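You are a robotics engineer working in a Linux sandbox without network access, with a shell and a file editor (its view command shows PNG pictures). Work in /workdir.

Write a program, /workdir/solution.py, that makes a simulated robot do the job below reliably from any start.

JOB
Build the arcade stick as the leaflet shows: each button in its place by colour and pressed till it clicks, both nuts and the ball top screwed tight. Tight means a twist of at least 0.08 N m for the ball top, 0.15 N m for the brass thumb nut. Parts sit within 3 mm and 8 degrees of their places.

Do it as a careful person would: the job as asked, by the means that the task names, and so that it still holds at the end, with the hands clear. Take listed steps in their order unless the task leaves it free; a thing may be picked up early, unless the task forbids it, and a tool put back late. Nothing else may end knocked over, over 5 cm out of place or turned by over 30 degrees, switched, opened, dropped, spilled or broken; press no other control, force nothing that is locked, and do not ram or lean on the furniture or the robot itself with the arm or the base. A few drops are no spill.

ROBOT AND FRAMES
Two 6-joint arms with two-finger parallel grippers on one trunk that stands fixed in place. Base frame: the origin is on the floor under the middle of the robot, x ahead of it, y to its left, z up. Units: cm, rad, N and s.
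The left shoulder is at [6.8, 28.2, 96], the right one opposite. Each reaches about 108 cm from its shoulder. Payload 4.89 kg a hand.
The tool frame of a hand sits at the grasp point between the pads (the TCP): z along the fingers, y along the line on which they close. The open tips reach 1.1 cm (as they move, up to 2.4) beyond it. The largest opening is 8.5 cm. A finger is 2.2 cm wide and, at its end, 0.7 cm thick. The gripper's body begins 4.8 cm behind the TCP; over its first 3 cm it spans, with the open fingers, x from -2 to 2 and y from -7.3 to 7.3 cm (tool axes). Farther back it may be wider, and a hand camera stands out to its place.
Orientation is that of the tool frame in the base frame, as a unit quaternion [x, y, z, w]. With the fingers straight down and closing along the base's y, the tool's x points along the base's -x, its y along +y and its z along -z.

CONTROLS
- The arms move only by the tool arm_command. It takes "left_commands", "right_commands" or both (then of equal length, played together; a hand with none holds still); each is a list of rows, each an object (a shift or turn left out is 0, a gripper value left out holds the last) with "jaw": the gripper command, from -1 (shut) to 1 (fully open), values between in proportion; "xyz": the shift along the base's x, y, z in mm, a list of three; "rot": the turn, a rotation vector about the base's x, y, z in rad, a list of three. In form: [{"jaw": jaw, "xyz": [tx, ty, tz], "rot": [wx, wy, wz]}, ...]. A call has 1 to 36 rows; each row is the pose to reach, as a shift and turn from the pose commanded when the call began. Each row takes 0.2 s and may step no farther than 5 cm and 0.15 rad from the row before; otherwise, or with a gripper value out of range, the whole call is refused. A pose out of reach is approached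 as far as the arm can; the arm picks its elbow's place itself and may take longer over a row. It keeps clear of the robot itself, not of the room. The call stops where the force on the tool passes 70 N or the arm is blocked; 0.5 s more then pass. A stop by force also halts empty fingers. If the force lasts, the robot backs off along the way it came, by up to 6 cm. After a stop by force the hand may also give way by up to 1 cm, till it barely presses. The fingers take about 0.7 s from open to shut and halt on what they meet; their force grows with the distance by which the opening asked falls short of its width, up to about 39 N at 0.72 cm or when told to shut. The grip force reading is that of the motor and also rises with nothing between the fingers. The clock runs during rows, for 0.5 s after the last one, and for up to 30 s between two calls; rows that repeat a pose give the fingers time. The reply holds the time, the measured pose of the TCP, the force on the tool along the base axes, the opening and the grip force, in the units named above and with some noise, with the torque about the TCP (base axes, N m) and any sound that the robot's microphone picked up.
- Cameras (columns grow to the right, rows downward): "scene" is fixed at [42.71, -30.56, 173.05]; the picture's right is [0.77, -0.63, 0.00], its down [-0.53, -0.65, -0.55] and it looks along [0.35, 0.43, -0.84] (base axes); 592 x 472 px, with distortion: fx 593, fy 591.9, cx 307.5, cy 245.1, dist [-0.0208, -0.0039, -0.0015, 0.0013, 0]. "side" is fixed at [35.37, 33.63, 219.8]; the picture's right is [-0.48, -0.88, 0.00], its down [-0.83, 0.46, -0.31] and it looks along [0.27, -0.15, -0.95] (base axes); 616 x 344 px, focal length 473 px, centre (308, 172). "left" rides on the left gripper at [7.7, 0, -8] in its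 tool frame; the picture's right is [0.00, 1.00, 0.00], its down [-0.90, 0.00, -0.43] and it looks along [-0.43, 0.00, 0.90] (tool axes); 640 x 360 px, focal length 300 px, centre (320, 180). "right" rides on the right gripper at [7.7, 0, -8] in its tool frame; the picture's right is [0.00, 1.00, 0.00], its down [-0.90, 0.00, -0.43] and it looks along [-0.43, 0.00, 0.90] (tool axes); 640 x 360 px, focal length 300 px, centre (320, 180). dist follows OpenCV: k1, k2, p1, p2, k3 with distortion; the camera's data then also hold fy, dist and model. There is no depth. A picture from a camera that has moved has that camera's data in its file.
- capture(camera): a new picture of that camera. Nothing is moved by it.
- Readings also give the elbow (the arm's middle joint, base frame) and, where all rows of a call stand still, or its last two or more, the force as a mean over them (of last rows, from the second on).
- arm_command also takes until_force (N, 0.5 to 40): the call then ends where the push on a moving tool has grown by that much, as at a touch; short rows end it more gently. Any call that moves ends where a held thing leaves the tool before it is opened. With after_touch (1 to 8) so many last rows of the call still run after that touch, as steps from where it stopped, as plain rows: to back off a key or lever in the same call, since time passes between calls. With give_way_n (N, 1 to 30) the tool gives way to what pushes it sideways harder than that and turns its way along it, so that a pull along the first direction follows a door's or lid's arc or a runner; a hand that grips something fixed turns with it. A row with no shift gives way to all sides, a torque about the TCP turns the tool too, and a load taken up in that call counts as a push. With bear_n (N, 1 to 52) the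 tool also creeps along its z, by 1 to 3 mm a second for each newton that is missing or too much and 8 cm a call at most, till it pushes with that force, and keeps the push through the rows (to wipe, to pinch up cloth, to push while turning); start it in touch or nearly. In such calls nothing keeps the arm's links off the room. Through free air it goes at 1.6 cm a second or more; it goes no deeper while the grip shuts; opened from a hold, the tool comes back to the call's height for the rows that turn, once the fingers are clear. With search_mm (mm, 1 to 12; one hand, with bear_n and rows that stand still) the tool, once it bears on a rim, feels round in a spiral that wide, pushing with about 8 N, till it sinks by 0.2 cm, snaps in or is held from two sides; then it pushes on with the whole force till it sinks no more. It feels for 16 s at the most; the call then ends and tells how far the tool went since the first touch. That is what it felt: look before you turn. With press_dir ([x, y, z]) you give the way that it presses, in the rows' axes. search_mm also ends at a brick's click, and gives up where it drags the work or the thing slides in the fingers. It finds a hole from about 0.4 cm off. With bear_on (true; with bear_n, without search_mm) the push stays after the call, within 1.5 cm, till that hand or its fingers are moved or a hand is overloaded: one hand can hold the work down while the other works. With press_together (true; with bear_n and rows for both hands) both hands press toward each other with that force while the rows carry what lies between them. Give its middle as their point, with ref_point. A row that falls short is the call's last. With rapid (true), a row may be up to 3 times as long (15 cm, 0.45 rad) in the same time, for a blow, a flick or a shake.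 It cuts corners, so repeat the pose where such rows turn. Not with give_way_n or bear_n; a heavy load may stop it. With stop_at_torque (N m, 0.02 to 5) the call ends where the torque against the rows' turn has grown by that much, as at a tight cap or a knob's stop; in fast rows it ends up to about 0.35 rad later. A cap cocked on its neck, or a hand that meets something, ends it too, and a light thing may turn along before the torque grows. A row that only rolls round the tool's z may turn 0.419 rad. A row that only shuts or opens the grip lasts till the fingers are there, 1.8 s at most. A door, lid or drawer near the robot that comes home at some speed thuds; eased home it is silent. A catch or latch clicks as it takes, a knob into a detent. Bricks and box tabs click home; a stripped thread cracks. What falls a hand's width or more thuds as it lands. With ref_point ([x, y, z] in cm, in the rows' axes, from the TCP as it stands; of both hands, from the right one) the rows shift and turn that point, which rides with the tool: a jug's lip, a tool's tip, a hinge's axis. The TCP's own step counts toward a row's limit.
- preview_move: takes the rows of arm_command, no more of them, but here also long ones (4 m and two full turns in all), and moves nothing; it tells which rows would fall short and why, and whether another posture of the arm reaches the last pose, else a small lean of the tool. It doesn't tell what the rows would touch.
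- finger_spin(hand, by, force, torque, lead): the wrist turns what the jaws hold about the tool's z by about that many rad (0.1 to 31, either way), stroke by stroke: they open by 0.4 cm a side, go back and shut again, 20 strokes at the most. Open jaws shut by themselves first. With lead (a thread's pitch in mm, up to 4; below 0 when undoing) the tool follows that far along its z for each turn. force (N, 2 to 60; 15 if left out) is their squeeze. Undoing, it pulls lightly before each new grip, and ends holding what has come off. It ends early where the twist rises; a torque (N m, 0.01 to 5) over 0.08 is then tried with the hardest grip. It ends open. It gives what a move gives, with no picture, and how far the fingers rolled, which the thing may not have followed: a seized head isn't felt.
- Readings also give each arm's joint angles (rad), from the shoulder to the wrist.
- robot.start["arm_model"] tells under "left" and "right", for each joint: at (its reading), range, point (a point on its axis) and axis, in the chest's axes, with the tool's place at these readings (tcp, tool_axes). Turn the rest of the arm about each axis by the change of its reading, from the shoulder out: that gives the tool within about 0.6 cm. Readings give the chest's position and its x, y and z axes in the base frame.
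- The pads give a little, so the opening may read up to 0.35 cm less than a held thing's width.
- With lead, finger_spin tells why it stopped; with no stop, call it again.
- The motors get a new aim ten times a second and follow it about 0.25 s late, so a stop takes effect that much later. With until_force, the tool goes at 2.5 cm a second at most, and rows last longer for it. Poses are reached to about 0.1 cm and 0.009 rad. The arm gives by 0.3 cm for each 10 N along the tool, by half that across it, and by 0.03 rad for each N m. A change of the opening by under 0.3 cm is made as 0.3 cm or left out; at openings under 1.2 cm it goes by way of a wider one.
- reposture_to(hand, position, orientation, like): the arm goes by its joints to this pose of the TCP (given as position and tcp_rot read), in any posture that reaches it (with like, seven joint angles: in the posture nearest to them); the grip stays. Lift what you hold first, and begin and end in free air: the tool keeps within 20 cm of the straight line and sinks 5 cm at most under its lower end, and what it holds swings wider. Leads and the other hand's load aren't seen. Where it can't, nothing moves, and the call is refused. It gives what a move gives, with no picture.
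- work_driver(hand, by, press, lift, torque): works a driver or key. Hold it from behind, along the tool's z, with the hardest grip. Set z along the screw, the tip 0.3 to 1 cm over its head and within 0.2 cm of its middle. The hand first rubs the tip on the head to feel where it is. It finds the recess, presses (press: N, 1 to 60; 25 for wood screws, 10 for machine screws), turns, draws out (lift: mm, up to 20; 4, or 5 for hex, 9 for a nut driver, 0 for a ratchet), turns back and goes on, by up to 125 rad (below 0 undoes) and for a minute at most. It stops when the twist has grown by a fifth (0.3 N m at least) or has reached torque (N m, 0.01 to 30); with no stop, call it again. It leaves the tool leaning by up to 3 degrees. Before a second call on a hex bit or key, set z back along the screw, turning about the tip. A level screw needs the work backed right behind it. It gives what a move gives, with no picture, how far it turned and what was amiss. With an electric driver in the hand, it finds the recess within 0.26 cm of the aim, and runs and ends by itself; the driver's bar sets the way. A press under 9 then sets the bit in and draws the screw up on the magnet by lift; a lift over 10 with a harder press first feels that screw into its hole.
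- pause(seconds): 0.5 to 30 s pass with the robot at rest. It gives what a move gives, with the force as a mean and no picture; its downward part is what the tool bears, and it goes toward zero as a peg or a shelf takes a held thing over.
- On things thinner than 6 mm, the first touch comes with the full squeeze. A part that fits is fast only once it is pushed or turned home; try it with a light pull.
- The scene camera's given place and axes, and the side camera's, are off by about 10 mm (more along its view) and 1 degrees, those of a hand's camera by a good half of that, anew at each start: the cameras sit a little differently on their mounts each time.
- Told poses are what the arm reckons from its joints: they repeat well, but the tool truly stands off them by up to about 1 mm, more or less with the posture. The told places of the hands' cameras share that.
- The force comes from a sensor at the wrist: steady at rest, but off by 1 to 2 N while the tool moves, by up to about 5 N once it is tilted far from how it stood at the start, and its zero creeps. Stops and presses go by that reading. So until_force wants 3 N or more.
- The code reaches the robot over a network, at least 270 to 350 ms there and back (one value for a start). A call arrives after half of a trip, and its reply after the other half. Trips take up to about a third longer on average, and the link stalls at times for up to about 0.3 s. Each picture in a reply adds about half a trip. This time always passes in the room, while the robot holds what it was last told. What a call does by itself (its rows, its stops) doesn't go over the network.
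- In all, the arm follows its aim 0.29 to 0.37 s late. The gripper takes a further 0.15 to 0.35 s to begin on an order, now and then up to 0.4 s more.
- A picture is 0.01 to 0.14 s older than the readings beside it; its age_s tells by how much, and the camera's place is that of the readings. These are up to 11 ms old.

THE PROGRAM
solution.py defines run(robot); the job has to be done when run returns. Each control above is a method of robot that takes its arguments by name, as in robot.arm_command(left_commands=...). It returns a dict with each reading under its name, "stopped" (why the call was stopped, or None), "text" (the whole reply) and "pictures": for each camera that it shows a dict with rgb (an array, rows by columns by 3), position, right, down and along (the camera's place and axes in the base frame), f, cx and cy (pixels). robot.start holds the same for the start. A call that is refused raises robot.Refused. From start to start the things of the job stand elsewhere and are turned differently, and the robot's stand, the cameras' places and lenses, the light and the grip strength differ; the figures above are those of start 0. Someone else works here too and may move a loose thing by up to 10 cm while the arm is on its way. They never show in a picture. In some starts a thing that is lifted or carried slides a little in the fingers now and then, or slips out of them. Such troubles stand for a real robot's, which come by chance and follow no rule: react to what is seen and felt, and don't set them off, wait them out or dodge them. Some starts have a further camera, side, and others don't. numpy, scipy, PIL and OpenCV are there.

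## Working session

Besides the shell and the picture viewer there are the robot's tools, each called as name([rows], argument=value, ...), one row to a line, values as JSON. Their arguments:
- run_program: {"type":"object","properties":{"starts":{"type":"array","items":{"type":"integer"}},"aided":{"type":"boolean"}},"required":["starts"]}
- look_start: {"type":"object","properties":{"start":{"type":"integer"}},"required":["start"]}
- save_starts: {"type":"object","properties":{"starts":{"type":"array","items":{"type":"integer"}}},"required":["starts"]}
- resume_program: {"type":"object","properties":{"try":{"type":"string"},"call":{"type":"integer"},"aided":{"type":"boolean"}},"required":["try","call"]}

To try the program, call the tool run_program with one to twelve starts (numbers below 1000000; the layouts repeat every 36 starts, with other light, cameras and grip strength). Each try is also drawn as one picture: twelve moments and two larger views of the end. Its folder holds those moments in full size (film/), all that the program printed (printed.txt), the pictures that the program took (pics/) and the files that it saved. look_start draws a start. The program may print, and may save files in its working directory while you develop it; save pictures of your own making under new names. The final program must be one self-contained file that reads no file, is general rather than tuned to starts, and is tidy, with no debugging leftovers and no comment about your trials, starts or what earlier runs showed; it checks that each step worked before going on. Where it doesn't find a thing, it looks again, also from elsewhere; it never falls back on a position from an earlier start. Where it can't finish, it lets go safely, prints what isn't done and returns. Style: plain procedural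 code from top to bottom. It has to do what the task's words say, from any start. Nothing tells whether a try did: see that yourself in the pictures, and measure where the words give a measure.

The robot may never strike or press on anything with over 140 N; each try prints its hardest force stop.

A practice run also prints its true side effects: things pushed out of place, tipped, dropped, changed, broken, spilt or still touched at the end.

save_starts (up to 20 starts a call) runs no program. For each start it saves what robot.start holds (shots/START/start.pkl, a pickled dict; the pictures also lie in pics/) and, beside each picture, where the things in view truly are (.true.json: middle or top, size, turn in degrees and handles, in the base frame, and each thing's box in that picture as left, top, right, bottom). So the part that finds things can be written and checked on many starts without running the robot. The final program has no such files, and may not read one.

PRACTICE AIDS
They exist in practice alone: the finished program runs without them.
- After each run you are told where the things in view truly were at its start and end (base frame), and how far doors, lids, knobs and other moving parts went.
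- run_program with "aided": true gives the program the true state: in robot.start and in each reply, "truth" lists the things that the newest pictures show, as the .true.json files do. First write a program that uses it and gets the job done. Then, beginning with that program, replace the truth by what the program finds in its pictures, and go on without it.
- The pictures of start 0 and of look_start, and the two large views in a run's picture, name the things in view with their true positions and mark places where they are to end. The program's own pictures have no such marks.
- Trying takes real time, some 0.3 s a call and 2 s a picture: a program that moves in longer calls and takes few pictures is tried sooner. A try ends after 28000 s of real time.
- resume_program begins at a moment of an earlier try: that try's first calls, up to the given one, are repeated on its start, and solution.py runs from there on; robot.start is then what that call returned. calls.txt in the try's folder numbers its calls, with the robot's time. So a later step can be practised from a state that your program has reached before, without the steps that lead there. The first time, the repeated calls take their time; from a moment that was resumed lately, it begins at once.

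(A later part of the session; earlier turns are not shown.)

```bash
cd /workdir && cat src/c_parts.py src/d_plan.py
```

```text
# ---------------------------------------------------------------- finding the small parts by colour and contour

MAT, TABLE = 75.6, 75.0                                  # heights of the cutting mat and of the bench under it
MAT_COLOUR = np.array([0.166, 0.286, 0.189], np.float32)
WORLD = {}                                               # the large things by kind, as last seen
SPOTS = []                                               # the loose small parts, as last seen
ASSEMBLY = []                                            # the case and all that is in its place on it
KINDS = {'teal': ['button'], 'purple': ['button'], 'orange': ['button'], 'yellow': ['button', 'nut'],
         'white': ['small button'], 'red': ['ball'], 'black': ['sleeve'], 'grey': ['washer']}
BLOB = {'teal': (1.5, 1.5), 'purple': (1.5, 1.5), 'orange': (1.5, 1.5), 'yellow': (1.3, 1.5), 'white': (1.2, 2.2),
        'red': (1.7, 1.7), 'black': (0.7, 2.0), 'grey': (1.8, 1.4)}   # radius, and height over what it stands on


def ramp(value, low, high):
    return np.clip((value - low) / (high - low), 0, 1)


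def tints(view):
    """How much each pixel looks like each colour, with the green mat as the reference for light and cast."""
    if 'tints' not in view:
        light = cv2.GaussianBlur(view['light'], (0, 0), 0.8)
        few = light[::4, ::4].reshape(-1, 3) + 0.004
        hue = np.log(few[:, [0, 2]] / few[:, [1]])
        green = (np.abs(hue - [-0.6, -0.45]) < [0.4, 0.45]).all(1) & (few[:, 1] > 0.08)
        if green.mean() > 0.02:
            green &= np.linalg.norm(hue - np.median(hue[green], axis=0), axis=1) < 0.2
            light = light * (MAT_COLOUR / np.median(few[green], axis=0))
        r, g, b = np.moveaxis(np.log(light + 0.01), -1, 0)
        red, blue, level = r - g, b - g, light.mean(2)
        reddish = ramp(red + 0.3 * blue, 0.75, 1.1)
        yellowish = ramp(-red - 0.3 * blue, -0.08, 0.04)
        view['tints'] = {
            'mat': ramp(np.hypot(red + 0.52, blue + 0.39), 0.28, 0.16),
            'teal': ramp(red, -0.7, -0.95) * ramp(blue, -0.55, -0.35),
            'purple': ramp(blue, 0.15, 0.45),
            'red': reddish,
            'yellow': ramp(blue, -0.6, -0.9) * yellowish,
            'orange': ramp(red - blue, 1.15, 1.5) * ramp(blue, -0.62, -0.78) * (1 - yellowish) * (1 - reddish),
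            'white': ramp(np.hypot(red + 0.03, blue + 0.12), 0.42, 0.25) * ramp(level, 0.2, 0.35),
            'black': ramp(level / cv2.GaussianBlur(level, (0, 0), 14), 0.65, 0.4) * ramp(level, 0.12, 0.07)
            * ramp(red, 0.45, 0.25) * ramp(red, -0.6, -0.45) * ramp(blue, -0.7, -0.5) * ramp(blue, 0.3, 0.15),
            'dark': ramp(level / np.percentile(level[::4, ::4], 85), 0.45, 0.3),
            'grey': ramp(np.hypot(red - 0.05, blue + 0.04), 0.3, 0.15) * ramp(level, 0.25, 0.17) * ramp(level, 0.03, 0.05)}
    return view['tints']


def large_things():
    return [thing for kind, thing in WORLD.items() if kind != 'mat']


def mounted_parts():
    return [thing for thing in ASSEMBLY if thing['kind'] in ROUND]


def within(thing, points, half_x, half_y):
    local = (points - thing['p']) @ thing['R']
    return (np.abs(local[..., 0]) < half_x) & (np.abs(local[..., 1]) < half_y)


def on_mat(points, margin=0.0):
    return within(WORLD['mat'], points, *(WORLD['mat']['half'] - margin))


def ground(points):
    """The height of what a loose part would rest on at each point."""
    height = np.where(on_mat(points), MAT, TABLE)
    for kind, half_x, half_y, rise in (('strip', 13.4, 2.1, 0), ('case', 14, 9, 0), ('case', 12.2, 7.2, -4.45),
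                                       ('panel', 14, 9, 0)):
        if kind in WORLD:
            height = np.where(within(WORLD[kind], points, half_x, half_y), WORLD[kind]['p'][2] + rise, height)
    return height


def mosaic(views, colour, grid):
    """The colour at each point of the grid, averaged over the views that see it, and their number."""
    total, cover = np.zeros(grid.shape[:2], np.float32), np.zeros(grid.shape[:2], np.float32)
    for view in views:
        pixels = project(view, grid)
        seen = sample(unblocked(view), pixels) > 0.99
        for thing in large_things():
            hull = dict(thing, shape={'solid': thing['shape'].get('hull', thing['shape']['solid'])})
            seen[seen] = ~hides(hull, grid[seen], camera(view)[0])
        free = np.ones(view['light'].shape[:2], np.float32)
        for part in mounted_parts():
            if part['colour'] == colour:
                outline = project(view, to_world(part, 1.15 * part['shape']['edges'][:, :3]))
                cv2.fillConvexPoly(free, cv2.convexHull(outline.round().astype(np.int32)), 0)
        total += seen * sample(tints(view)[colour] * free, pixels)
        cover += seen
    return total / np.maximum(cover, 1), cover


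def blobs(views, colour, centre, half_x, half_y):
    """Patches of the colour that are about the size of a part, the clearest first."""
    radius, rise = BLOB[colour]
    cell = 0.25
    grid = level_grid(centre, half_x + 3, half_y + 3, cell)
    grid[..., 2] = ground(grid) + rise
    share, cover = mosaic(views, colour, grid)
    offsets = level_grid(np.zeros(3), 4, 4, cell)
    away, sector = np.linalg.norm(offsets, axis=2), (np.arctan2(offsets[..., 1], offsets[..., 0]) // (np.pi / 3)) % 6
    discs = [away < radius] + [(away > radius + 1.1) & (away < radius + 2.2) & (sector == i) for i in range(6)]
    inner, *outer = (cv2.filter2D(share, -1, disc / disc.sum()) for disc in discs)
    score = cv2.GaussianBlur(inner - np.sort(outer, axis=0)[-3:].mean(0), (0, 0), 1.5)
    score[(cover == 0) | (np.abs(grid - centre)[..., :2] > [half_x, half_y]).any(2) | ~on_mat(grid, -10)] = 0
    found = []
    while score.max() > 0.08:
        at = np.unravel_index(score.argmax(), score.shape)
        found.append(make('spot', grid[at], colour=colour, score=score[at]))
        score[np.linalg.norm((grid - grid[at])[..., :2], axis=2) < 2.3] = 0
    return found


def cones(tilts):
    """Directions at each tilt from the vertical (in degrees), so many of them all round."""
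    return [np.sin(np.radians(t)) * heading(2 * np.pi * i / n) + np.cos(np.radians(t)) * UP
            for t, n in tilts for i in range(n)]


def resting_axes(kind):
    """The ways in which a part's axis may point when it lies at rest."""
    return cones({'button': [(0, 1), (18, 6), (84, 18), (180, 1)], 'nut': [(0, 1), (63, 12), (90, 14), (180, 1)],
                  'sleeve': [(0, 1), (90, 26)], 'washer': [(0, 1)], 'ball': [(0, 1)]}[kind.split()[-1]])


def reach_along(part, direction):
    """How far the part reaches from its origin in the direction."""
    way = direction @ part['R']
    return max(centre @ way + (half[0] if k == BALL else half[0] * np.hypot(*way[:2]) + half[2] * abs(way[2]) if k == ROD
                               else half @ np.abs(way)) for k, centre, half in part['shape']['solid'])


def hover(part):
    """How far the part floats over, or sinks into, what is under it."""
    around = part['p'] + np.array([0 * UP] + [heading(a) for a in np.arange(6) * np.pi / 3])
    return np.abs(part['p'][2] - reach_along(part, -UP) - ground(around)).min()


def patch(view, middle, half):
    steps = np.arange(-half, half + 1.0)
    return np.stack(np.meshgrid(steps, steps), axis=-1) + middle


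def silhouette(part, view, pixels):
    eye, axes = camera(view)
    rays = np.concatenate([(pixels - view['centre']) / view['f'], np.ones(pixels.shape[:-1] + (1,))], axis=-1)
    return hides(part, (eye + 90 * rays @ axes.T).reshape(-1, 3), eye, 0).reshape(pixels.shape[:-1])


def best_place(part, views, places):
    """Of the places, the one where the part's contour and colour best match the views, and how well."""
    score = np.zeros(len(places))
    for view in views:
        eye = camera(view)[0]
        middle = project(view, part['p'])
        half = int(1.25 * view['f'] * (part['shape']['size'] + 0.2) / np.linalg.norm(part['p'] - eye))
        if 'slopes' not in view:
            flat = cv2.GaussianBlur(tone(view['light']), (0, 0), 1.2)
            doubled = ((np.gradient(flat, axis=1) + 1j * np.gradient(flat, axis=0)) ** 2).sum(2)
            doubled = unblocked(view) * doubled / (np.abs(doubled) + 0.004)
            view['slopes'] = np.dstack([doubled.real, doubled.imag]).astype(np.float32)
        local, out, weight = contour(part, eye)
        points = to_world(part, local)
        seen = ~hides(part, points, eye)
        pixels = project(view, points[seen])
        dx, dy = (project(view, points[seen] + 0.01 * out[seen] @ part['R'].T) - pixels).T
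        waves = np.exp(2j * np.arctan2(dy, dx)) * weight[seen] / weight[seen].sum()
        lines = np.zeros((2 * half + 1, 2 * half + 1), complex)
        np.add.at(lines, tuple(np.clip((pixels - middle).round().astype(int) + half, 0, 2 * half).T[::-1]), waves)
        inside = silhouette(part, view, patch(view, middle, half)[::2, ::2]).astype(np.float32)
        inside = cv2.resize(inside, lines.shape)
        rim = cv2.dilate(inside, np.ones((9, 9))) - inside
        shifts = project(view, places) - middle
        wide = half + int(np.abs(shifts).max()) + 1
        window = patch(view, middle, wide)
        colour = tints(view)[part['colour']] if 'colour' in part else 1 - tints(view)['mat']
        slopes, colour = sample(view['slopes'], window), sample(colour * unblocked(view), window)
        match = (cv2.filter2D(slopes[..., 0], -1, lines.real) + cv2.filter2D(slopes[..., 1], -1, lines.imag)
                 + 0.6 * cv2.filter2D(colour, -1, inside / inside.sum() - rim / rim.sum()))
        score += sample(match, shifts + wide)
    return places[score.argmax()], score.max() / len(views)


def colour_match(part, views, surroundings=1.0):
    """The share of the part's silhouette that has its colour, less the share of its surroundings."""
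    shares = []
    for view in views:
        window = patch(view, project(view, part['p']), 60)[::2, ::2]
        inside = silhouette(part, view, window).astype(np.float32)
        seen = sample(unblocked(view), window)
        rim = (cv2.dilate(inside, np.ones((5, 5))) - inside) * seen
        colour = sample(tints(view)[part['colour']], window)
        shares.append((colour * inside * seen).sum() / ((inside * seen).sum() + 5)
                      - surroundings * (colour * rim).sum() / (rim.sum() + 5))
    return np.mean(shares)


def standing_out(part):
    """The piece of a mounted part that stands over the panel."""
    low = WORLD['panel']['p'][2] - part['p'][2]
    solid = [rod(half[0], max(centre[2] - half[2], low), centre[2] + half[2]) if k == ROD else (k, centre, half)
             for k, centre, half in part['shape']['solid'] if centre[2] + half[2] > low]
    return dict(part, shape=dict(part['shape'], solid=solid))


def ball_axis(ball, views):
    """The ball top's axis, from the dark hole in its collar; None where no view shows that hole."""
    axes = np.array([np.sin(t) * heading(a) + np.cos(t) * UP for t in np.radians(np.arange(40, 181, 4))
                     for a in np.arange(0, 2 * np.pi, 0.07 / max(np.sin(t), 0.03))])
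    across = unit(np.cross(axes, [0.6, 0.8, 0.001]))
    circle = np.stack([across * np.cos(a) + np.cross(axes, across) * np.sin(a) for a in np.arange(8) * np.pi / 4], 1)
    total, cover = np.zeros(len(axes)), np.full(len(axes), 0.4)
    for view in views:
        hole = ball['p'] - 1.76 * axes
        red = np.log(view['light'][..., 0] + 0.02)
        dark, collar = (sample(red, project(view, hole[:, None] + r * circle)) for r in (0.16, 0.58))
        facing = ramp((unit(camera(view)[0] - hole) * -axes).sum(1), 0.3, 0.6) * sample(unblocked(view), project(view, hole))
        total += facing * (collar.min(1) - dark.mean(1))
        cover += facing
    contrast = total / cover
    log('  hole contrast', contrast.max(), axes[contrast.argmax()])  #D
    return axes[contrast.argmax()] if contrast.max() > 0.4 else None


def identify(spot, views, reach=1.6):
    """What the coloured spot most likely is and how it lies; its 'merit' tells how well that fits the views."""
    others = large_things() + mounted_parts()
    level = level_grid(spot['p'], reach, reach, 0.1).reshape(-1, 3)
    guesses = []
    for kind in KINDS[spot['colour']]:
        for axis in resting_axes(kind):
            part = make(kind, spot['p'], swing(UP, axis), colour=spot['colour'])
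            floors = np.unique(ground(level))
            if kind == 'washer':
                floors = np.r_[floors, floors + 1.2]
            heights = floors + reach_along(part, -UP)
            places = np.vstack([level + (height - spot['p'][2]) * UP for height in heights])
            part['p'], part['merit'] = best_place(part, views, places)
            guesses.append(part)
    guesses.sort(key=lambda part: -part['merit'])
    fits = []
    for guess in guesses[:5] + [part for part in guesses[5:] if tilt(part) < 1]:
        lean = 1e-4 if guess['kind'] == 'ball' else 0.02 if tilt(guess) % 180 < 1 else 0.12
        part = fit(guess, views, [0.3, 0.3, 0.1, lean, lean, lean], (4, 3, 2, 2), others)
        raised = part['kind'] == 'washer'
        buried = max(-min(gap(thing, part['p']) for thing in others) + 0.25, 0) * (not raised)
        part['merit'] = (part['support'] + 0.6 * colour_match(part, views) - buried
                         - 0.4 * max(hover(part) - 0.15 - 1.3 * raised, 0))
        fits.append(part)
    fits.sort(key=lambda part: -part['merit'])
    part = fits[0]
    log('  identify', spot['colour'], spot['p'], [(f['kind'], round(tilt(f)), round(f['merit'], 2)) for f in fits[:3]])  #D
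    axis = ball_axis(part, views) if part['kind'] == 'ball' else None
    if axis is not None:
        part['R'] = swing(UP, axis)
    return part


# ---------------------------------------------------------------- what the arms reach, and what is in their way

SIDE = {'left': 1.0, 'right': -1.0}
DOWN = np.diag([-1.0, 1.0, -1.0])
CAMERA_AT, CAMERA_ALONG = np.array([7.7, 0.0, -8.0]), np.array([-0.432, 0.0, 0.902])
SPINS = np.arange(24) * np.pi / 12
NEVER = 1000.0                                           # the cost of a pose that can't be used
FULL_STRETCH = 79.8

# Where each kind is held (in its own frame), its width there, and how far the finger tips reach past that point.
GRIPS = {'button': ([0, 0, 0.88], 3.3, 0.6), 'small button': ([0, 0, 0.88], 2.7, 0.6), 'nut': ([0, 0, 0.55], 2.36, 0.7),
         'sleeve': ([0, 0, 1.4], 1.2, 0.7), 'washer': ([0, 0, 0], 3.8, 0.35), 'ball': ([0, 0, 0], 3.5, 0.9),
         'lever': ([0, 0, -0.6], 5.0, 0.6), 'panel': ([-1.1, -2.2, -0.2], 1.0, 2.0)}


def arm_base(hand):
    return np.array([6.0, 42.0 * SIDE[hand], 96.0])


def distance_out(hand, points):
    return np.linalg.norm((points - arm_base(hand))[..., :2], axis=-1)


def nearer_hand(point):
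    """The left hand does most of the work; the right one serves what lies too far from it."""
    return 'left' if distance_out('left', point) < max(94, distance_out('right', point)) else 'right'


def wrist(hand, p, z):
    """For a tool at p that points along z: the centres of the wrist's joints, and the direction of zero roll."""
    last = p - 24.2 * z
    way = last - arm_base(hand)
    azimuth = np.arctan2(way[..., 1], way[..., 0]) + SIDE[hand] * np.arcsin(13.4 / np.maximum(distance_out(hand, last), 14))
    across = np.stack([-np.sin(azimuth), np.cos(azimuth), 0 * azimuth], axis=-1)
    outward = unit(np.cross(z, across))
    middle = last - 10 * outward
    return np.stack([middle + SIDE[hand] * 13.4 * across, middle, last], axis=-2), outward


def stretch(hand, p, z):
    return np.linalg.norm(wrist(hand, p, z)[0][..., 0, :] - arm_base(hand), axis=-1)


def roll_of(hand, p, R):
    outward = wrist(hand, p, R[..., 2])[1]
    return np.arctan2(-(R[..., 0] * np.cross(outward, R[..., 2])).sum(-1), -(R[..., 0] * outward).sum(-1))


def rolled(hand, p, z, roll):
    outward = wrist(hand, p, z)[1]
    x = -outward * np.cos(roll)[..., None] - np.cross(outward, z) * np.sin(roll)[..., None]
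    return np.stack([x, np.cross(z, x), z], axis=-1)


def strain(hand, p, R):
    """The cost of each tool pose for the arm's joints."""
    joints = wrist(hand, p, R[..., 2])[0]
    sideways = np.abs((unit(joints[..., 0, :] - joints[..., 1, :]) * R[..., 2]).sum(-1))
    length, roll = stretch(hand, p, R[..., 2]), np.abs(roll_of(hand, p, R))
    beyond = (length > FULL_STRETCH) | (length < 25) | (roll > 2.85) | (sideways > 0.87)
    return ramp(length, FULL_STRETCH - 2.5, FULL_STRETCH) + 0.1 * roll + NEVER * beyond


def obstacles():
    pegs = [make('peg', to_world(WORLD['strip'], [along, 0, height]))
            for along, height in ((-11, 2.0), (-5.5, 1.5), (0, 0.7), (5.5, 0.7), (11, 0.7)) if 'strip' in WORLD]
    return large_things() + pegs + mounted_parts() + [spot for spot in SPOTS if spot['kind'] != 'spot' or spot['score'] > 0.3]


def probes(opening):
    """Points all over the hand, in the tool frame, each with the room that it needs."""
    rows = [[0, 0, z, 5.0] for z in (-13, -16, -20)]
    for kind, centre, half in hand_solid(opening):
        if kind == BOX:
            step = 1.15 if centre[2] > -2 else 1.9
            axes = [np.linspace(-h, h, int(np.ceil(2 * h / step)) + 1) for h in half]
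            points = centre + np.stack(np.meshgrid(*axes), axis=-1).reshape(-1, 3)
            rows += list(np.c_[points, np.minimum(0.08 + 0.13 * (tip_reach(opening) - points[:, 2]), 1.2)])
    return np.array(rows)


def clearances(hand, p, R, probed, things):
    """For each tool pose, the room to spare from the bench and from each thing."""
    points = np.concatenate([p[:, None] + probed[:, :3] @ R.transpose(0, 2, 1), wrist(hand, p, R[..., 2])[0]], axis=1)
    room = np.broadcast_to(np.r_[probed[:, 3], 7.5, 7.5, 7.5], points.shape[:2])
    floor = np.where(on_mat(points, -0.3), MAT, TABLE) if 'mat' in WORLD else MAT
    spare = [(points[..., 2] - floor - room).min(1)]
    for thing in things:
        near = np.linalg.norm(points - thing['p'], axis=2) < thing['shape']['size'] + room + 2
        if near.any():
            free = np.full(near.shape, 9.0)
            free[near] = gap(thing, points[near]) - room[near]
            spare.append(free.min(1))
    return np.array(spare)


def pose_cost(hand, p, R, opening, things, lift=4.0):
    """The cost of working at each tool pose, coming from straight above."""
    cost = np.maximum(strain(hand, p, R), strain(hand, p + lift * UP, R))
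    usable = cost < NEVER
    if usable.any():
        spare = clearances(hand, p[usable], R[usable], probes(opening), things)
        cost[usable] += (4 * ramp(spare[1:], 0.9, -0.3) ** 3).sum(0) + NEVER * (spare.min(0) < -0.3)
    return cost


def leaning(spins, lean):
    """Tool orientations that close level, turned by each of the spins and leaning about the closing line."""
    return Rotation.from_rotvec(np.outer(spins, UP)).as_matrix() @ turn([0, lean, 0]) @ DOWN


def pad_corners(p, R, opening):
    corners = np.array([[x, y * (opening / 2 + 0.7), tip_reach(opening)] for x in (-1.1, 1.1) for y in (-1, 1)])
    return p[..., None, :] + corners @ np.swapaxes(R, -1, -2)


def usual_grip(part):
    """Across the part's axis: the frame in which the jaws close level, their spins in it, and the hold's measures."""
    point, width, depth = GRIPS[part['kind']]
    slope = tilt(part)
    hold = dict(point=to_world(part, point), width=width, depth=0.4 if part['kind'] == 'ball' and slope > 7 else depth)
    if part['kind'] not in ROUND:
        return dict(hold, frame=part['R'], spins=SPINS[::6])
    return dict(hold, frame=spin(bearing(part['R'][:, 2])) @ turn([0, np.radians(slope), 0]),
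                spins=SPINS[::12] if 40 < slope < 172 else SPINS)


def level_grips(part):
    """Grips that take a part just as it lies: across it, and from end to end."""
    downhill = bearing(part['R'][:, 2])
    across = dict(usual_grip(part), frame=spin(downhill))
    if part['kind'] == 'ball' or not 40 < tilt(part) < 140:
        return [dict(across, spins=SPINS)]
    ahead, behind = (reach_along(part, way * heading(downhill)) for way in (1, -1))
    return [across, dict(across, spins=SPINS[6::12], width=ahead + behind, point=part['p'] + heading(downhill) * (ahead - behind) / 2)]


def plan_move(hand, part, hold, goal, goal_tilt=0.0, place_spins=SPINS, sweep=0, past=()):
    """The cheapest way to take the part by the hold, and to set it at the goal with the hold's frame at that tilt.

    With sweep, the hand needs room to turn by that many spins either way at the goal.
    """
    kind, point, width = part['kind'], hold['point'], hold['width']
    opening = width + (1.9 if kind == 'panel' else 0.9)
    things = [thing for thing in obstacles() if thing is not part]
    at_goal = [thing for thing in things if thing['kind'] not in past]
    options = []
    for lean in np.radians([0] if kind == 'panel' else np.arange(-180, 180, 6)):
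        R = hold['frame'] @ leaning(hold['spins'], lean)
        set_lean = min(wrap(lean + goal_tilt), wrap(lean - goal_tilt), key=abs)
        slant = np.arccos(np.clip(-R[:, 2, 2], -1, 1))
        cost = 2.5 * slant ** 2 + 0.6 * slant + 3 * np.abs(R[:, 2, 1]) + 2.5 * set_lean ** 2 + 0.6 * abs(set_lean)
        left_tilted = np.arccos(np.clip(part['R'][:, 2] @ R @ leaning([0], set_lean)[0, 2], -1, 1))
        cost += 5 * left_tilted + NEVER * (np.maximum(slant, abs(set_lean)) > 1.06)
        options.append((cost.min(), set_lean, R, cost, left_tilted))
    best = dict(cost=NEVER)
    for least, set_lean, R, cost, left_tilted in sorted(options, key=lambda option: option[0]):
        if least >= best['cost']:
            break
        p = point - R[:, :, 2] * (tip_reach(width) - hold['depth'])
        corners = pad_corners(p, R, width)
        floor = np.maximum(ground(corners), ground(point)) if kind in ROUND else MAT
        room = point[2] - (ground(point) if kind in ROUND else MAT)
        raised = np.maximum(floor + min(0.15, 0.3 * room) - corners[..., 2], 0).max(1)
        too_high = corners[..., 2].min(1) + raised > point[2] - min(0.25, 0.4 * room)
        p = p + np.outer(raised, UP)
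        cost = cost + raised + NEVER * too_high + pose_cost(hand, p, R, opening, things)
        i = cost.argmin()
        if cost[i] >= best['cost']:
            continue
        set_R = leaning(place_spins, set_lean)
        set_p = goal - set_R @ ((part['p'] - p[i]) @ R[i])
        set_costs = pose_cost(hand, set_p, set_R, opening, at_goal)
        swept = np.max([np.roll(set_costs, k) for k in range(-sweep, sweep + 1)], axis=0)
        if left_tilted[i] > 0.7:
            swept += righting_cost(goal, set_R @ R[i].T @ part['R'][:, 2], opening, things)
        j = swept.argmin()
        if cost[i] + swept[j] < best['cost']:
            best = dict(cost=cost[i] + swept[j], hand=hand, part=part, point=point, width=width, opening=opening, goal=goal,
                        pick_p=p[i], pick_R=R[i], set_p=set_p[j], set_R=set_R[j], spin_costs=np.roll(set_costs, -j))
            best['lean'] = np.degrees([np.arccos(np.clip(-R[i, 2, 2], -1, 1)), set_lean, left_tilted[i]])  #D
    return best


def righting_cost(point, axes, opening, things):
    """For a part left lying at the point along each of the axes, the cost of taking it from its top's side."""
    azimuths = np.arctan2(axes[:, 1], axes[:, 0])
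    R = np.vstack([leaning(azimuths, 0.75), leaning(azimuths + np.pi, -0.75)])
    costs = pose_cost(nearer_hand(point), point + 0.4 * UP - 1.7 * R[:, :, 2], R, opening, things)
    return np.minimum(costs.reshape(2, -1).min(0), 6)


def cheapest(plans):
    return min(plans, key=lambda plan: plan['cost'])


def viewpoints(hand, point, distance, slant):
    """Tool poses whose camera looks at the point, with the direction to that camera and a cost for each."""
    R = np.vstack([leaning(SPINS, lean) for lean in np.radians([-30, -15, 0, 12, 25])] * 3)
    further = np.repeat([0.0, 7.0, 15.0], len(R) // 3)
    to_eye = -R @ CAMERA_ALONG
    eyes = point + to_eye * (distance + further)[:, None]
    p = eyes - R @ CAMERA_AT
    things = obstacles()
    cost = strain(hand, p, R) + 0.12 * further + (3.0 if slant else 0.8) * (np.arccos(np.clip(to_eye[:, 2], -1, 1)) - slant) ** 2
    usable = cost < NEVER
    cost[usable] += NEVER * (clearances(hand, p[usable], R[usable], probes(8.5), things).min(0) < 1.5)
    for thing in large_things():
        if gap(thing, point) > 0.1:
            cost += 4 * hides(thing, np.tile(point, (len(p), 1)), eyes)
    return p, R, to_eye, cost
```

```bash
cd /workdir && cat src/a_shapes.py src/b_vision.py; cat x_drop.py dbg.py
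```

```text
import numpy as np
import cv2
from scipy.spatial.transform import Rotation

UP = np.array([0.0, 0.0, 1.0])
BOX, ROD, BALL = 0, 2, 3      # kinds of solid, by how many of their axes are round


# ---------------------------------------------------------------- small geometry

def unit(v):
    v = np.asarray(v, float)
    return v / np.maximum(np.linalg.norm(v, axis=-1, keepdims=True), 1e-9)


def turn(rotvec):
    return Rotation.from_rotvec(rotvec).as_matrix()


def spin(angle):
    return turn([0.0, 0.0, angle])


def heading(angle):
    return np.array([np.cos(angle), np.sin(angle), 0.0])


def bearing(v):
    return np.arctan2(v[1], v[0])


def wrap(angle):
    return (angle + np.pi) % (2 * np.pi) - np.pi


def swing(a, b):
    """The shortest turn that takes direction a to direction b."""
    axis = np.cross(a, b)
    if np.linalg.norm(axis) < 1e-8:
        axis = np.cross(a, [0.6, 0.8, 0.0])
    return turn(unit(axis) * np.arccos(np.clip(np.dot(a, b), -1, 1)))


def tilt(thing):
    return np.degrees(np.arccos(np.clip(thing['R'][2, 2], -1, 1)))


def to_world(thing, points):
    return np.asarray(points, float) @ thing['R'].T + thing['p']


# ---------------------------------------------------------------- shapes of the parts

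def box(x0, x1, y0, y1, z0, z1):
    return BOX, np.array([x0 + x1, y0 + y1, z0 + z1]) / 2, np.abs([x1 - x0, y1 - y0, z1 - z0]) / 2


def rod(radius, z0, z1, x=0.0, y=0.0):
    return ROD, np.array([x, y, (z0 + z1) / 2]), np.array([radius, radius, (z1 - z0) / 2])


def edge(points, face_a, face_b, weight):
    """Rows of: a point on an edge, the normals of its two faces, its weight when both faces show."""
    n = len(points)
    return np.hstack([points, np.broadcast_to(face_a, (n, 3)), np.broadcast_to(face_b, (n, 3)),
                      np.full((n, 1), weight)])


def ring(radius, z, facing=1, outward=1, x=0.0, y=0.0, weight=0.5, step=0.25):
    n = max(10, int(2 * np.pi * radius / step))
    out = np.array([heading(2 * np.pi * i / n) for i in range(n)])
    return edge(out * radius + [x, y, z], facing * UP, outward * out, weight)


def frame(x, y, half_x, half_y, z, facing=1, outward=1, weight=0.5, step=0.4):
    rows = []
    for out, depth, length in (([1, 0, 0], half_x, half_y), ([0, 1, 0], half_y, half_x)):
        for side in (np.array(out), -np.array(out)):
            along = np.linspace(0.25 - length, length - 0.25, max(3, int(2 * length / step)))
            points = side * depth + np.outer(along, np.cross(UP, side)) + [x, y, z]
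            rows.append(edge(points, facing * UP, outward * side, weight))
    return np.vstack(rows)


def posts(half_x, half_y, z0, z1):
    heights = np.arange(z0 + 0.2, z1 - 0.1, 0.4)
    return np.vstack([edge(np.outer(heights, UP) + [a * half_x, b * half_y, 0], [a, 0, 0], [0, b, 0], 0.0)
                      for a in (-1, 1) for b in (-1, 1)])


def shape(solid, edges, top, **more):
    size = max(np.linalg.norm(np.abs(centre) + half) for _, centre, half in solid)
    return dict(solid=solid, edges=np.vstack(edges), top=top, size=size, **more)


def turned(sections, more_edges=(), **more):
    """The shape of a part made of coaxial sections (radius, from, to), listed from its foot."""
    edges = list(more_edges)
    for i, (radius, z0, z1) in enumerate(sections):
        if i == 0 or sections[i - 1][0] < radius:
            edges.append(ring(radius, z0, -1))
        if i == len(sections) - 1 or sections[i + 1][0] < radius:
            edges.append(ring(radius, z1))
    return shape([rod(*s) for s in sections], edges, sections[-1][2], **more)


STUDS = [(-13.1, -7.0), (13.1, 7.0)]
SHAFT = (-7.8, -0.6)
SMALL_HOLES = [(2.7, 5.5), (6.5, 5.5)]
UPPER_ROW = [(-1.1, -0.2), (2.7, 1.3), (6.5, 1.3), (10.3, 0.7)]
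LOWER_ROW = [(-1.1, -4.2), (2.7, -2.7), (6.5, -2.7), (10.3, -3.3)]
HOLES = [(h, r) for holes, r in ((STUDS, 0.3), ([SHAFT] + SMALL_HOLES, 1.2), (UPPER_ROW + LOWER_ROW, 1.5))
         for h in holes]

# The origin of the panel is on its top face, that of the case is level with its rim.
SHAPES = {
    'panel': shape(
        [box(-14, 14, -9, 9, -0.4, 0)],
        [frame(0, 0, 14, 9, 0, weight=0), frame(0, 0, 14, 9, -0.4, -1)]
        + [ring(r, 0, 1, -1, x, y, weight=0) for (x, y), r in HOLES], 0.0),
    'case': shape(
        [box(-13.95, 13.95, s * 7.25, s * 8.95, -5.2, -0.12) for s in (-1, 1)]
        + [box(s * 12.25, s * 13.95, -8.95, 8.95, -5.2, -0.12) for s in (-1, 1)]
        + [box(-10.7, -4.9, s * 2.56 - 0.6, s * 2.92 - 0.6, -4.48, -3.3) for s in (-1, 1)]
        + [box(s * 2.56 - 7.8, s * 2.92 - 7.8, -3.5, 2.3, -4.48, -3.3) for s in (-1, 1)]
        + [box(-13.9, 13.9, -8.9, 8.9, -5.2, -4.48)] + [rod(0.25, 0, 1.4, x, y) for x, y in STUDS],
        [frame(0, 0, 13.96, 8.96, -0.12, weight=0.2), frame(0, 0, 12.25, 7.24, -0.12, 1, -1, weight=0.2),
         frame(0, 0, 14, 9, -5.15, -1), posts(13.96, 8.96, -5.2, -0.1), frame(0, 0, 12.21, 7.2, -4.47, 1, -1),
         frame(*SHAFT, 2.93, 2.93, -3.28, weight=0, step=0.2), frame(*SHAFT, 2.92, 2.92, -4.47, step=0.2),
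         frame(*SHAFT, 2.56, 2.56, -3.3, 1, -1, weight=0, step=0.2), frame(4, 4.52, 3.55, 1.9, -4.33, weight=0)], 0.0,
        hull=[box(-13.9, 13.9, -8.9, 8.9, -5.2, -0.12)]),
    'lever': shape(
        [box(-2.5, 2.5, -2.5, 2.5, -3.2, 0), rod(0.325, 0, 4.3), rod(0.275, 4.3, 5.3)],
        [frame(0, 0, 2.5, 2.5, 0, step=0.2), frame(0, 0, 2.5, 2.5, -1.25, -1), frame(0, 0, 2.46, 2.46, -3.2, -1),
         posts(2.48, 2.48, -3.2, 0), ring(0.25, 5.3, weight=0)], 0.0),
    'strip': shape([box(-13.4, 13.4, -2.1, 2.1, -1, 0)], [frame(0, 0, 13.4, 2.1, 0, weight=0.2), frame(0, 0, 13.4, 2.1, -1, -1)], 0.0),
    'button': turned([(1.27, -1.5, -1.28), (1.46, -1.28, 0.7), (1.65, 0.7, 1.07), (1.25, 1.07, 1.45)]),
    'small button': turned([(0.97, -1.5, -1.28), (1.16, -1.28, 0.7), (1.35, 0.7, 1.07), (0.95, 1.07, 1.45)]),
    'nut': turned([(0.62, -1.1, -0.05), (1.18, -0.05, 1.1)], [ring(0.27, -1.1, -1, -1)]),
    'sleeve': turned([(0.6, -2.1, 2.1)], [ring(0.4, 2.1, 1, -1), ring(0.4, -2.1, -1, -1)]),
    'washer': turned([(1.9, -0.1, 0.1)], [ring(0.7, 0.1, 1, -1), ring(0.7, -0.1, -1, -1)]),
    'ball': shape([(BALL, np.zeros(3), np.full(3, 1.75)), rod(0.9, -1.76, -1.4)],
                  [ring(0.32, -1.76, -1, -1, weight=1, step=0.1), ring(0.9, -1.76, -1, weight=0.3)], 1.75),
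    'peg': turned([(0.35, -2.0, 0)]),
    'spot': turned([(1.8, -1.5, 1.8)]),
}
ROUND = ('button', 'small button', 'nut', 'sleeve', 'washer', 'ball')


def make(kind, p, R=np.eye(3), **more):
    return dict(kind=kind, shape=SHAPES[kind], p=np.array(p, float), R=R, **more)


def gap(thing, points):
    """Signed distance from each point to the thing."""
    local = (points - thing['p']) @ thing['R']
    nearest = np.full(local.shape[:-1], np.inf)
    for k, centre, half in thing['shape']['solid']:
        d = local - centre
        over = np.abs(d[..., k:]) - half[k:]
        if k:
            over = np.concatenate([np.linalg.norm(d[..., :k], axis=-1, keepdims=True) - half[0], over], axis=-1)
        nearest = np.minimum(nearest, np.linalg.norm(np.maximum(over, 0), axis=-1) + np.minimum(over.max(-1), 0))
    return nearest


def hides(thing, points, eye, shrink=0.02):
    """Whether the thing lies between each point and the eye."""
    start = (points - thing['p']) @ thing['R']
    way = (eye - points) @ thing['R'] + 1e-9
    hidden = np.zeros(len(points), bool)
    for k, centre, half in thing['shape']['solid']:
        d, half = start - centre, half - shrink
        t0, t1 = (-half[k:] - d[:, k:]) / way[:, k:], (half[k:] - d[:, k:]) / way[:, k:]
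        enter, leave = np.minimum(t0, t1).max(1, initial=0.0), np.maximum(t0, t1).min(1, initial=1.0)
        if k:
            a, b = (way[:, :k] ** 2).sum(1), (way[:, :k] * d[:, :k]).sum(1)
            root = np.sqrt(np.maximum(b * b - a * ((d[:, :k] ** 2).sum(1) - half[0] ** 2), 0))
            enter, leave = np.maximum(enter, (-b - root) / a), np.minimum(leave, (root - b) / a)
        hidden |= enter < leave
    return hidden


def contour(thing, eye):
    """The thing's edges as seen from the eye: points and outward directions in its own frame, and weights."""
    local_eye = (eye - thing['p']) @ thing['R']
    edges = thing['shape']['edges']
    points, face_a, face_b = edges[:, :3], edges[:, 3:6], edges[:, 6:9]
    sight = unit(local_eye - points)
    a, b = (face_a * sight).sum(1), (face_b * sight).sum(1)
    weight = np.where(a * b < 0, 1.0, np.where(a > 0, edges[:, 9], 0.0))
    out = unit(np.cross(np.cross(face_a, face_b), sight))
    out *= np.sign((out * (face_a + face_b)).sum(1))[:, None]
    rows = [np.c_[points, out, weight]]
    for k, centre, half in thing['shape']['solid']:
        to_eye = (local_eye - centre) * ([1, 1, 0] if k == ROD else 1)
        sine = half[0] / max(np.linalg.norm(to_eye), 1e-6)
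        if k == BOX or sine > 0.9:
            continue
        if k == ROD:
            n = max(1, int(2 * half[2] / 0.25))
            across = np.outer(np.repeat([-1, 1], n), np.cross(UP, unit(to_eye)))
            along = np.outer(np.tile((2 * np.arange(n) + 1) / n - 1, 2), UP * half[2])
        else:
            across = np.array([heading(i * np.pi / 24) for i in range(48)]) @ swing(UP, unit(to_eye)).T
            along = 0.0
        out = across * np.sqrt(1 - sine ** 2) + unit(to_eye) * sine
        rows.append(np.c_[centre + out * half[0] + along, out, np.ones(len(out))])
    rows = np.vstack(rows)
    rows = rows[rows[:, 6] > 0]
    return rows[:, :3], rows[:, 3:6], rows[:, 6]


def tip_reach(opening):
    return 2.4 - 0.025 * (opening - 1.3) ** 2


def hand_solid(opening):
    """The gripper, its camera and the wrist, in the tool frame."""
    inner, tip = opening / 2, tip_reach(opening)
    solid = [box(-2, 2, -3.8, 3.8, -10, -4.8), rod(4.0, -24, -10), box(-5.4, -3, -1.7, 1.7, -12, -8),
             box(6.6, 10, -1.4, 1.4, -11.2, -8.1)]
    for s in (-1, 1):
        solid += [box(-1.1, 1.1, s * inner, s * (inner + 0.7), tip - 0.7, tip),
                  box(-1.1, 1.1, s * inner, s * (inner + 1.25), tip - 3.9, tip - 0.7),
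                  box(-1.9, 1.9, s * inner, s * (inner + 3.2), tip - 5.6, tip - 3.9),
                  box(-2, 2, s * min(inner, 1.5), s * max(inner + 3.2, 6.5), -9.3, tip - 5.6)]
    return solid


# ---------------------------------------------------------------- pictures

MOUNT = {'left': np.zeros(6), 'right': np.zeros(6)}     # shift and turn of each hand camera on its mount


def develop(picture, hand, tool_p, tool_R, opening):
    """A picture with what is needed to measure in it."""
    axes = np.array([picture['right'], picture['down'], picture['along']], float).T
    light = (picture['rgb'].astype(np.float32) / 255) ** 2.2
    return dict(hand=hand, at=np.array(picture['position'], float), axes=Rotation.from_matrix(axes).as_matrix(),
                f=picture['f'], centre=np.array([picture['cx'], picture['cy']]) - 0.5, light=light,
                tool_p=tool_p, tool_R=tool_R, opening=opening)


def camera(view):
    mount = MOUNT[view['hand']]
    return view['at'] + view['axes'] @ mount[:3], view['axes'] @ turn(mount[3:])


def project(view, points):
    eye, axes = camera(view)
    local = (points - eye) @ axes
    return local[..., :2] / np.maximum(local[..., 2:], 0.5) * view['f'] + view['centre']


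def sample(image, pixels):
    pixels = np.asarray(pixels, np.float32)
    flat = pixels.reshape(-1, pixels.shape[-2], 2) if pixels.ndim > 2 else pixels[None]
    values = cv2.remap(image, flat, None, cv2.INTER_LINEAR, borderMode=cv2.BORDER_CONSTANT)
    return values.reshape(pixels.shape[:-1] + image.shape[2:])


def unblocked(view):
    """A mask of the picture without its border and the hand's own fingers."""
    key = tuple(MOUNT[view['hand']].round(2))
    if view.get('mask_for') != key:
        mask = np.zeros(view['light'].shape[:2], np.uint8)
        mask[3:-3, 3:-3] = 1
        margin = 0.08 if MOUNT[view['hand']].any() else 0.8
        signs = np.array([[a, b, c] for a in (-1, 1) for b in (-1, 1) for c in (-1, 1)])
        for _, centre, half in hand_solid(view['opening'])[4:]:
            corners = project(view, (centre + signs * (half + margin)) @ view['tool_R'].T + view['tool_p'])
            cv2.fillConvexPoly(mask, cv2.convexHull(corners.round().astype(np.int32)), 0)
        view['mask'], view['mask_for'] = mask.astype(np.float32), key
    return view['mask']


def tone(light):
    """Brightness and two colour differences, about as the eye weighs them."""
    r, g, b = np.moveaxis(np.log(light + 0.02), -1, 0)
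    return np.stack([0.2 * (r + g + b), r - g, (r + g) / 2 - b], axis=-1)


# ---------------------------------------------------------------- fitting a shape to the edges in pictures

def find_edges(thing, view, span, others=()):
    """For each visible point of the thing's contour, the nearest clear edge within span pixels."""
    eye = camera(view)[0]
    local, out, weight = contour(thing, eye)
    if len(local) < 3:
        return None
    points = to_world(thing, local)
    pixels = project(view, points)
    seen = sample(unblocked(view), pixels) > 0.99
    for other in (thing, *others):
        seen[seen] = ~hides(other, points[seen], eye)
    if seen.sum() < 3:
        return None
    local, out, weight, points, pixels = local[seen], out[seen], weight[seen], points[seen], pixels[seen]
    tangent = np.cross(out @ thing['R'].T, unit(eye - points))
    along = unit(project(view, points + 0.01 * tangent) - pixels)
    normal = along[:, ::-1] * [1, -1]
    steps = np.arange(-span - 1.5, span + 1.51, 0.5)
    line = pixels[:, None] + normal[:, None] * steps[:, None]
    light = sum(sample(view['light'], line + along[:, None] * side) for side in (-1.2, 0, 1.2)) / 3
    contrast = np.linalg.norm(tone(light[:, 3:]) - tone(light[:, :-3]), axis=2)
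    middles = (steps[3:] + steps[:-3]) / 2
    crest = (contrast >= np.roll(contrast, 1, 1)) & (contrast >= np.roll(contrast, -1, 1))
    crest[:, [0, -1]] = False
    merit = crest * contrast ** 0.7 * np.exp(-(middles / (0.8 * span)) ** 2)
    rows, best = np.arange(len(pixels)), merit.argmax(1)

    # A blurred edge lies where the light itself, not its logarithm, changes fastest.
    change = light[:, 3:] - light[:, :-3]
    way = unit(change[rows, best] / (light[rows, best] + light[rows, best + 3] + 0.1) ** 2)
    slope = np.maximum((change * way[:, None]).sum(2), 0) * (np.abs(middles - middles[best, None]) < 1.6)
    slope = np.maximum(slope - 0.6 * slope.max(1, keepdims=True), 0)
    offset = (slope * middles).sum(1) / (slope.sum(1) + 1e-9)
    strength = contrast[rows, best] * (merit[rows, best] > 0)
    return dict(view=view, local=local, normal=normal, pixel=pixels + normal * offset[:, None], offset=offset,
                weight=weight, trust=strength ** 2 / (strength ** 2 + 0.15 ** 2))


def solve(thing, prior, matches, spread, tolerance, rounds=2, with_mount=False):
    """Moves the thing, and on request the camera's mount, so that its contour meets the edges found."""
    stiffness = 1 / np.r_[spread, [1.0] * 3 + [0.02] * 3 if with_mount else [1e-6] * 6] ** 2
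    mount = MOUNT[matches[0]['view']['hand']]
    for _ in range(rounds):
        strayed = np.r_[thing['p'] - prior['p'], Rotation.from_matrix(thing['R'] @ prior['R'].T).as_rotvec(),
                        mount * with_mount]
        normal_matrix, pull = np.diag(stiffness), -stiffness * strayed
        for m in matches:
            view = m['view']
            eye, axes = camera(view)
            points = to_world(thing, m['local'])
            seen = (points - eye) @ axes
            miss = ((m['pixel'] - project(view, points)) * m['normal']).sum(1)
            rate = np.c_[m['normal'], -(m['normal'] * seen[:, :2]).sum(1) / seen[:, 2]] * view['f'] / seen[:, 2:]
            moved = rate @ axes.T
            jacobian = np.c_[moved, np.cross(points - thing['p'], moved), -rate, -np.cross(seen, rate)]
            weight = m['weight'] * m['trust'] / (1 + (miss / tolerance) ** 2) ** 2 / (2 * tolerance) ** 2
            normal_matrix += jacobian.T @ (jacobian * weight[:, None])
            pull += jacobian.T @ (miss * weight)
        step = np.linalg.solve(normal_matrix, pull)
        thing['p'], thing['R'] = thing['p'] + step[:3], turn(step[3:6]) @ thing['R']
        mount += step[6:] * with_mount


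def fit(thing, views, spread, spans=(6, 4, 3, 2, 2), others=(), with_mount=False):
    """A copy of the thing, fitted to the views; its 'support' is the share of its contour that shows."""
    fitted = dict(thing, support=0.0)
    for span in spans:
        matches = [m for m in (find_edges(fitted, view, span, others) for view in views) if m]
        if not matches:
            return fitted
        solve(fitted, thing, matches, spread, 0.5 * span, with_mount=with_mount)
    weight, trust, offset = (np.concatenate([m[key] for m in matches]) for key in ('weight', 'trust', 'offset'))
    fitted['support'] = (weight * trust * np.exp(-offset ** 2 / 1.5)).sum() / (weight.sum() + 3)
    return fitted


def best_fit(guesses, views, spread, **options):
    return max((fit(guess, views, spread, **options) for guess in guesses), key=lambda thing: thing['support'])


# ---------------------------------------------------------------- finding the large things by their outline

def level_grid(centre, half_x, half_y, cell):
    x, y = np.meshgrid(np.arange(-half_x, half_x + cell, cell), np.arange(-half_y, half_y + cell, cell), indexing='ij')
    return np.stack([x, y, 0 * x], axis=-1) + centre


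def scan(kind, views, centre, half_x, half_y, yaws, cell=0.25, count=1, allowed=None):
    """The places around the centre where the outline of the kind's top face best matches the views."""
    border = SHAPES[kind]['size']
    grid = level_grid(centre, half_x + border, half_y + border, cell)
    field, cover = np.zeros(grid.shape[:2], complex), np.full(grid.shape[:2], 0.3)
    for view in views:
        pixels = project(view, grid)
        seen = cv2.erode(sample(unblocked(view), pixels), np.ones((5, 5))) > 0.99
        flat = cv2.GaussianBlur(tone(sample(cv2.blur(view['light'], (2, 2), anchor=(0, 0)), pixels - 0.5)), (0, 0), 0.8)
        doubled = ((np.gradient(flat, axis=0) + 1j * np.gradient(flat, axis=1)) ** 2).sum(2)
        field += seen * doubled / (np.abs(doubled) + 0.01)
        cover += seen
    field /= cover
    field = [cv2.GaussianBlur(part.astype(np.float32), (0, 0), 0.8) for part in (field.real, field.imag)]
    edges = SHAPES[kind]['edges']
    edges = edges[np.abs(edges[:, 2]) < 0.2]
    reach = int(border / cell) + 1
    best, best_yaw = np.full(grid.shape[:2], -1.0), np.zeros(grid.shape[:2])
    for yaw in yaws:
        cells = ((edges[:, :3] @ spin(yaw).T)[:, :2] / cell).round().astype(int) + reach
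        angles = 2 * (np.arctan2(edges[:, 7], edges[:, 6]) + yaw)
        score = 0
        for part, wave in zip(field, (np.cos, np.sin)):
            template = np.zeros((2 * reach + 1, 2 * reach + 1), np.float32)
            np.add.at(template, tuple(cells.T), wave(angles) / len(edges))
            score = score + cv2.filter2D(part, -1, template, borderType=cv2.BORDER_CONSTANT)
        best_yaw[score > best] = yaw
        best = np.maximum(best, score)
    best[(np.abs(grid - centre)[..., :2] > [half_x, half_y]).any(2)] = -1
    if allowed:
        best[~allowed(grid)] = -1
    found = []
    for _ in range(count):
        at = np.unravel_index(best.argmax(), best.shape)
        found.append(make(kind, grid[at], spin(best_yaw[at]), score=best[at]))
        best[np.linalg.norm(grid - grid[at], axis=2) < 1.2] = -1
    return found

_insert = insert
_rng = np.random.default_rng(int(1000 * sum(np.r_[[0.0]])))
def insert(plan, place):
    hand = plan['hand']; kind = HELD[hand]['kind']
    if kind in DROPS:
        DROPS.remove(kind)
        rng = np.random.default_rng(int(1e4 * MOUNT['left'][0] ** 2) + len(kind))
        over = (4.5 if kind == 'panel' else SEATS[kind][0]) + 1.8
        R = plan['set_R']; p = place_of(kind, place, over) - R @ HELD[hand]['p']
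        poses = route(hand, (p, R), opening_of(hand)); f = rng.uniform(0.2, 0.9)
        n = max(1, int(len(poses) * f)); log('DROP', kind, f)
        command(hand, poses[:n]); set_jaw(hand, HELD[hand]['opening'] + 0.3)
        move(hand, AIM[hand][0] + 6 * UP); set_jaw(hand, 0)
        raise Setback('dropped for practice')
    return _insert(plan, place)
DROPS = ['lever', 'panel']

import pickle, time, base64, zlib
np.set_printoptions(precision=2, suppress=True, linewidth=250, legacy='1.25')
DBG = dict(calls=0, pics=0, t0=time.time(), last=None)
def yaw_of(t): return round(float(np.degrees(bearing(t['R'][:, 0]))), 2)
def _s(x):
    if isinstance(x, (float, np.floating)): return f'{x:.2f}'
    if isinstance(x, (tuple, list)): return '(' + ' '.join(map(_s, x)) + ')'
    return str(x)
def log(*a):
    if 'robot' in STATE:
        with open('log.txt', 'a') as f: f.write(' '.join(map(_s, a)) + '\n')
def logcall(hand, poses, opening, options):
    DBG['calls'] += 1
    r = STATE['reply']; p, R = pose(hand)
    extra = [l for l in r['text'].split('\n') if l and not l.startswith(('left_', 'right_', 'chest', 'time', 'left joints', 'right joints'))]
    with open('moves.txt', 'a') as f:
        f.write(' '.join(map(_s, [DBG['calls'], r['time'], hand, len(poses), opening, options, p, 'miss', p - poses[-1][0], np.degrees(Rotation.from_matrix(R @ poses[-1][1].T).as_rotvec()), 'F', r[hand + '_ft_force'], 'w', r[hand + '_gripper_width'], r['stopped'], extra])) + '\n')
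    if extra and not options: log('  !', DBG['calls'], extra)
    elif any('heard' in l and 'snap' not in l for l in extra): log('  !', DBG['calls'], extra)
def logpic(hand, picture):
    DBG['calls'] += 1; DBG['pics'] += 1
    meta = dict({k: v for k, v in picture.items() if k != 'rgb'}, hand=hand, pose=pose(hand), opening=opening_of(hand), call=DBG['calls'], n=DBG['pics'], state=_state())
    with open('views.pkl', 'ab') as f: pickle.dump(meta, f)
    log('  [pic %d call %d]' % (DBG['pics'], DBG['calls']))
def _state():
    def lean(t): return t
    class P(pickle.Pickler):
        def persistent_id(self, o):
            for k, v in SHAPES.items():
                if o is v: return k
    import io
    b = io.BytesIO(); P(b).dump(dict(WORLD=WORLD, SPOTS=SPOTS, ASSEMBLY=ASSEMBLY, MOUNT=MOUNT, AIM=AIM, HELD=HELD, STATE={k: v for k, v in STATE.items() if k not in ('robot', 'reply', 'first views')}))
    return b.getvalue()
def load_state(b):
    import io
    class U(pickle.Unpickler):
        def persistent_load(self, k): return SHAPES[k]
    s = U(io.BytesIO(b)).load()
    for k in ('WORLD', 'MOUNT', 'AIM', 'HELD'): globals()[k].clear(); globals()[k].update(s[k])
    SPOTS[:] = s['SPOTS']; ASSEMBLY[:] = s['ASSEMBLY']; STATE.update(s['STATE'])
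def mark_step(name, left, failures):
    left = len(steps()) - [w[0] for w in steps()].index(name)
    log('==', name, 'left', left, 'try', failures, 'call', DBG['calls'], 't', STATE['reply']['time'], 'real', round(time.time() - DBG['t0']))
    if not failures: pickle.dump(dict(state=_state(), calls=DBG['calls'], left=left), open('step%02d.pkl' % left, 'wb'))
def begin_debug(robot, waiting):
    n = len(waiting)
    if RESUME:
        r = pickle.loads(base64.b64decode(RESUME)); load_state(r['state']); DBG['calls'] = r['calls']; waiting = waiting[n - r['left']:]
    return [w for w in waiting if not any(k in w[0] for k in SKIP)][:STEPS]
```

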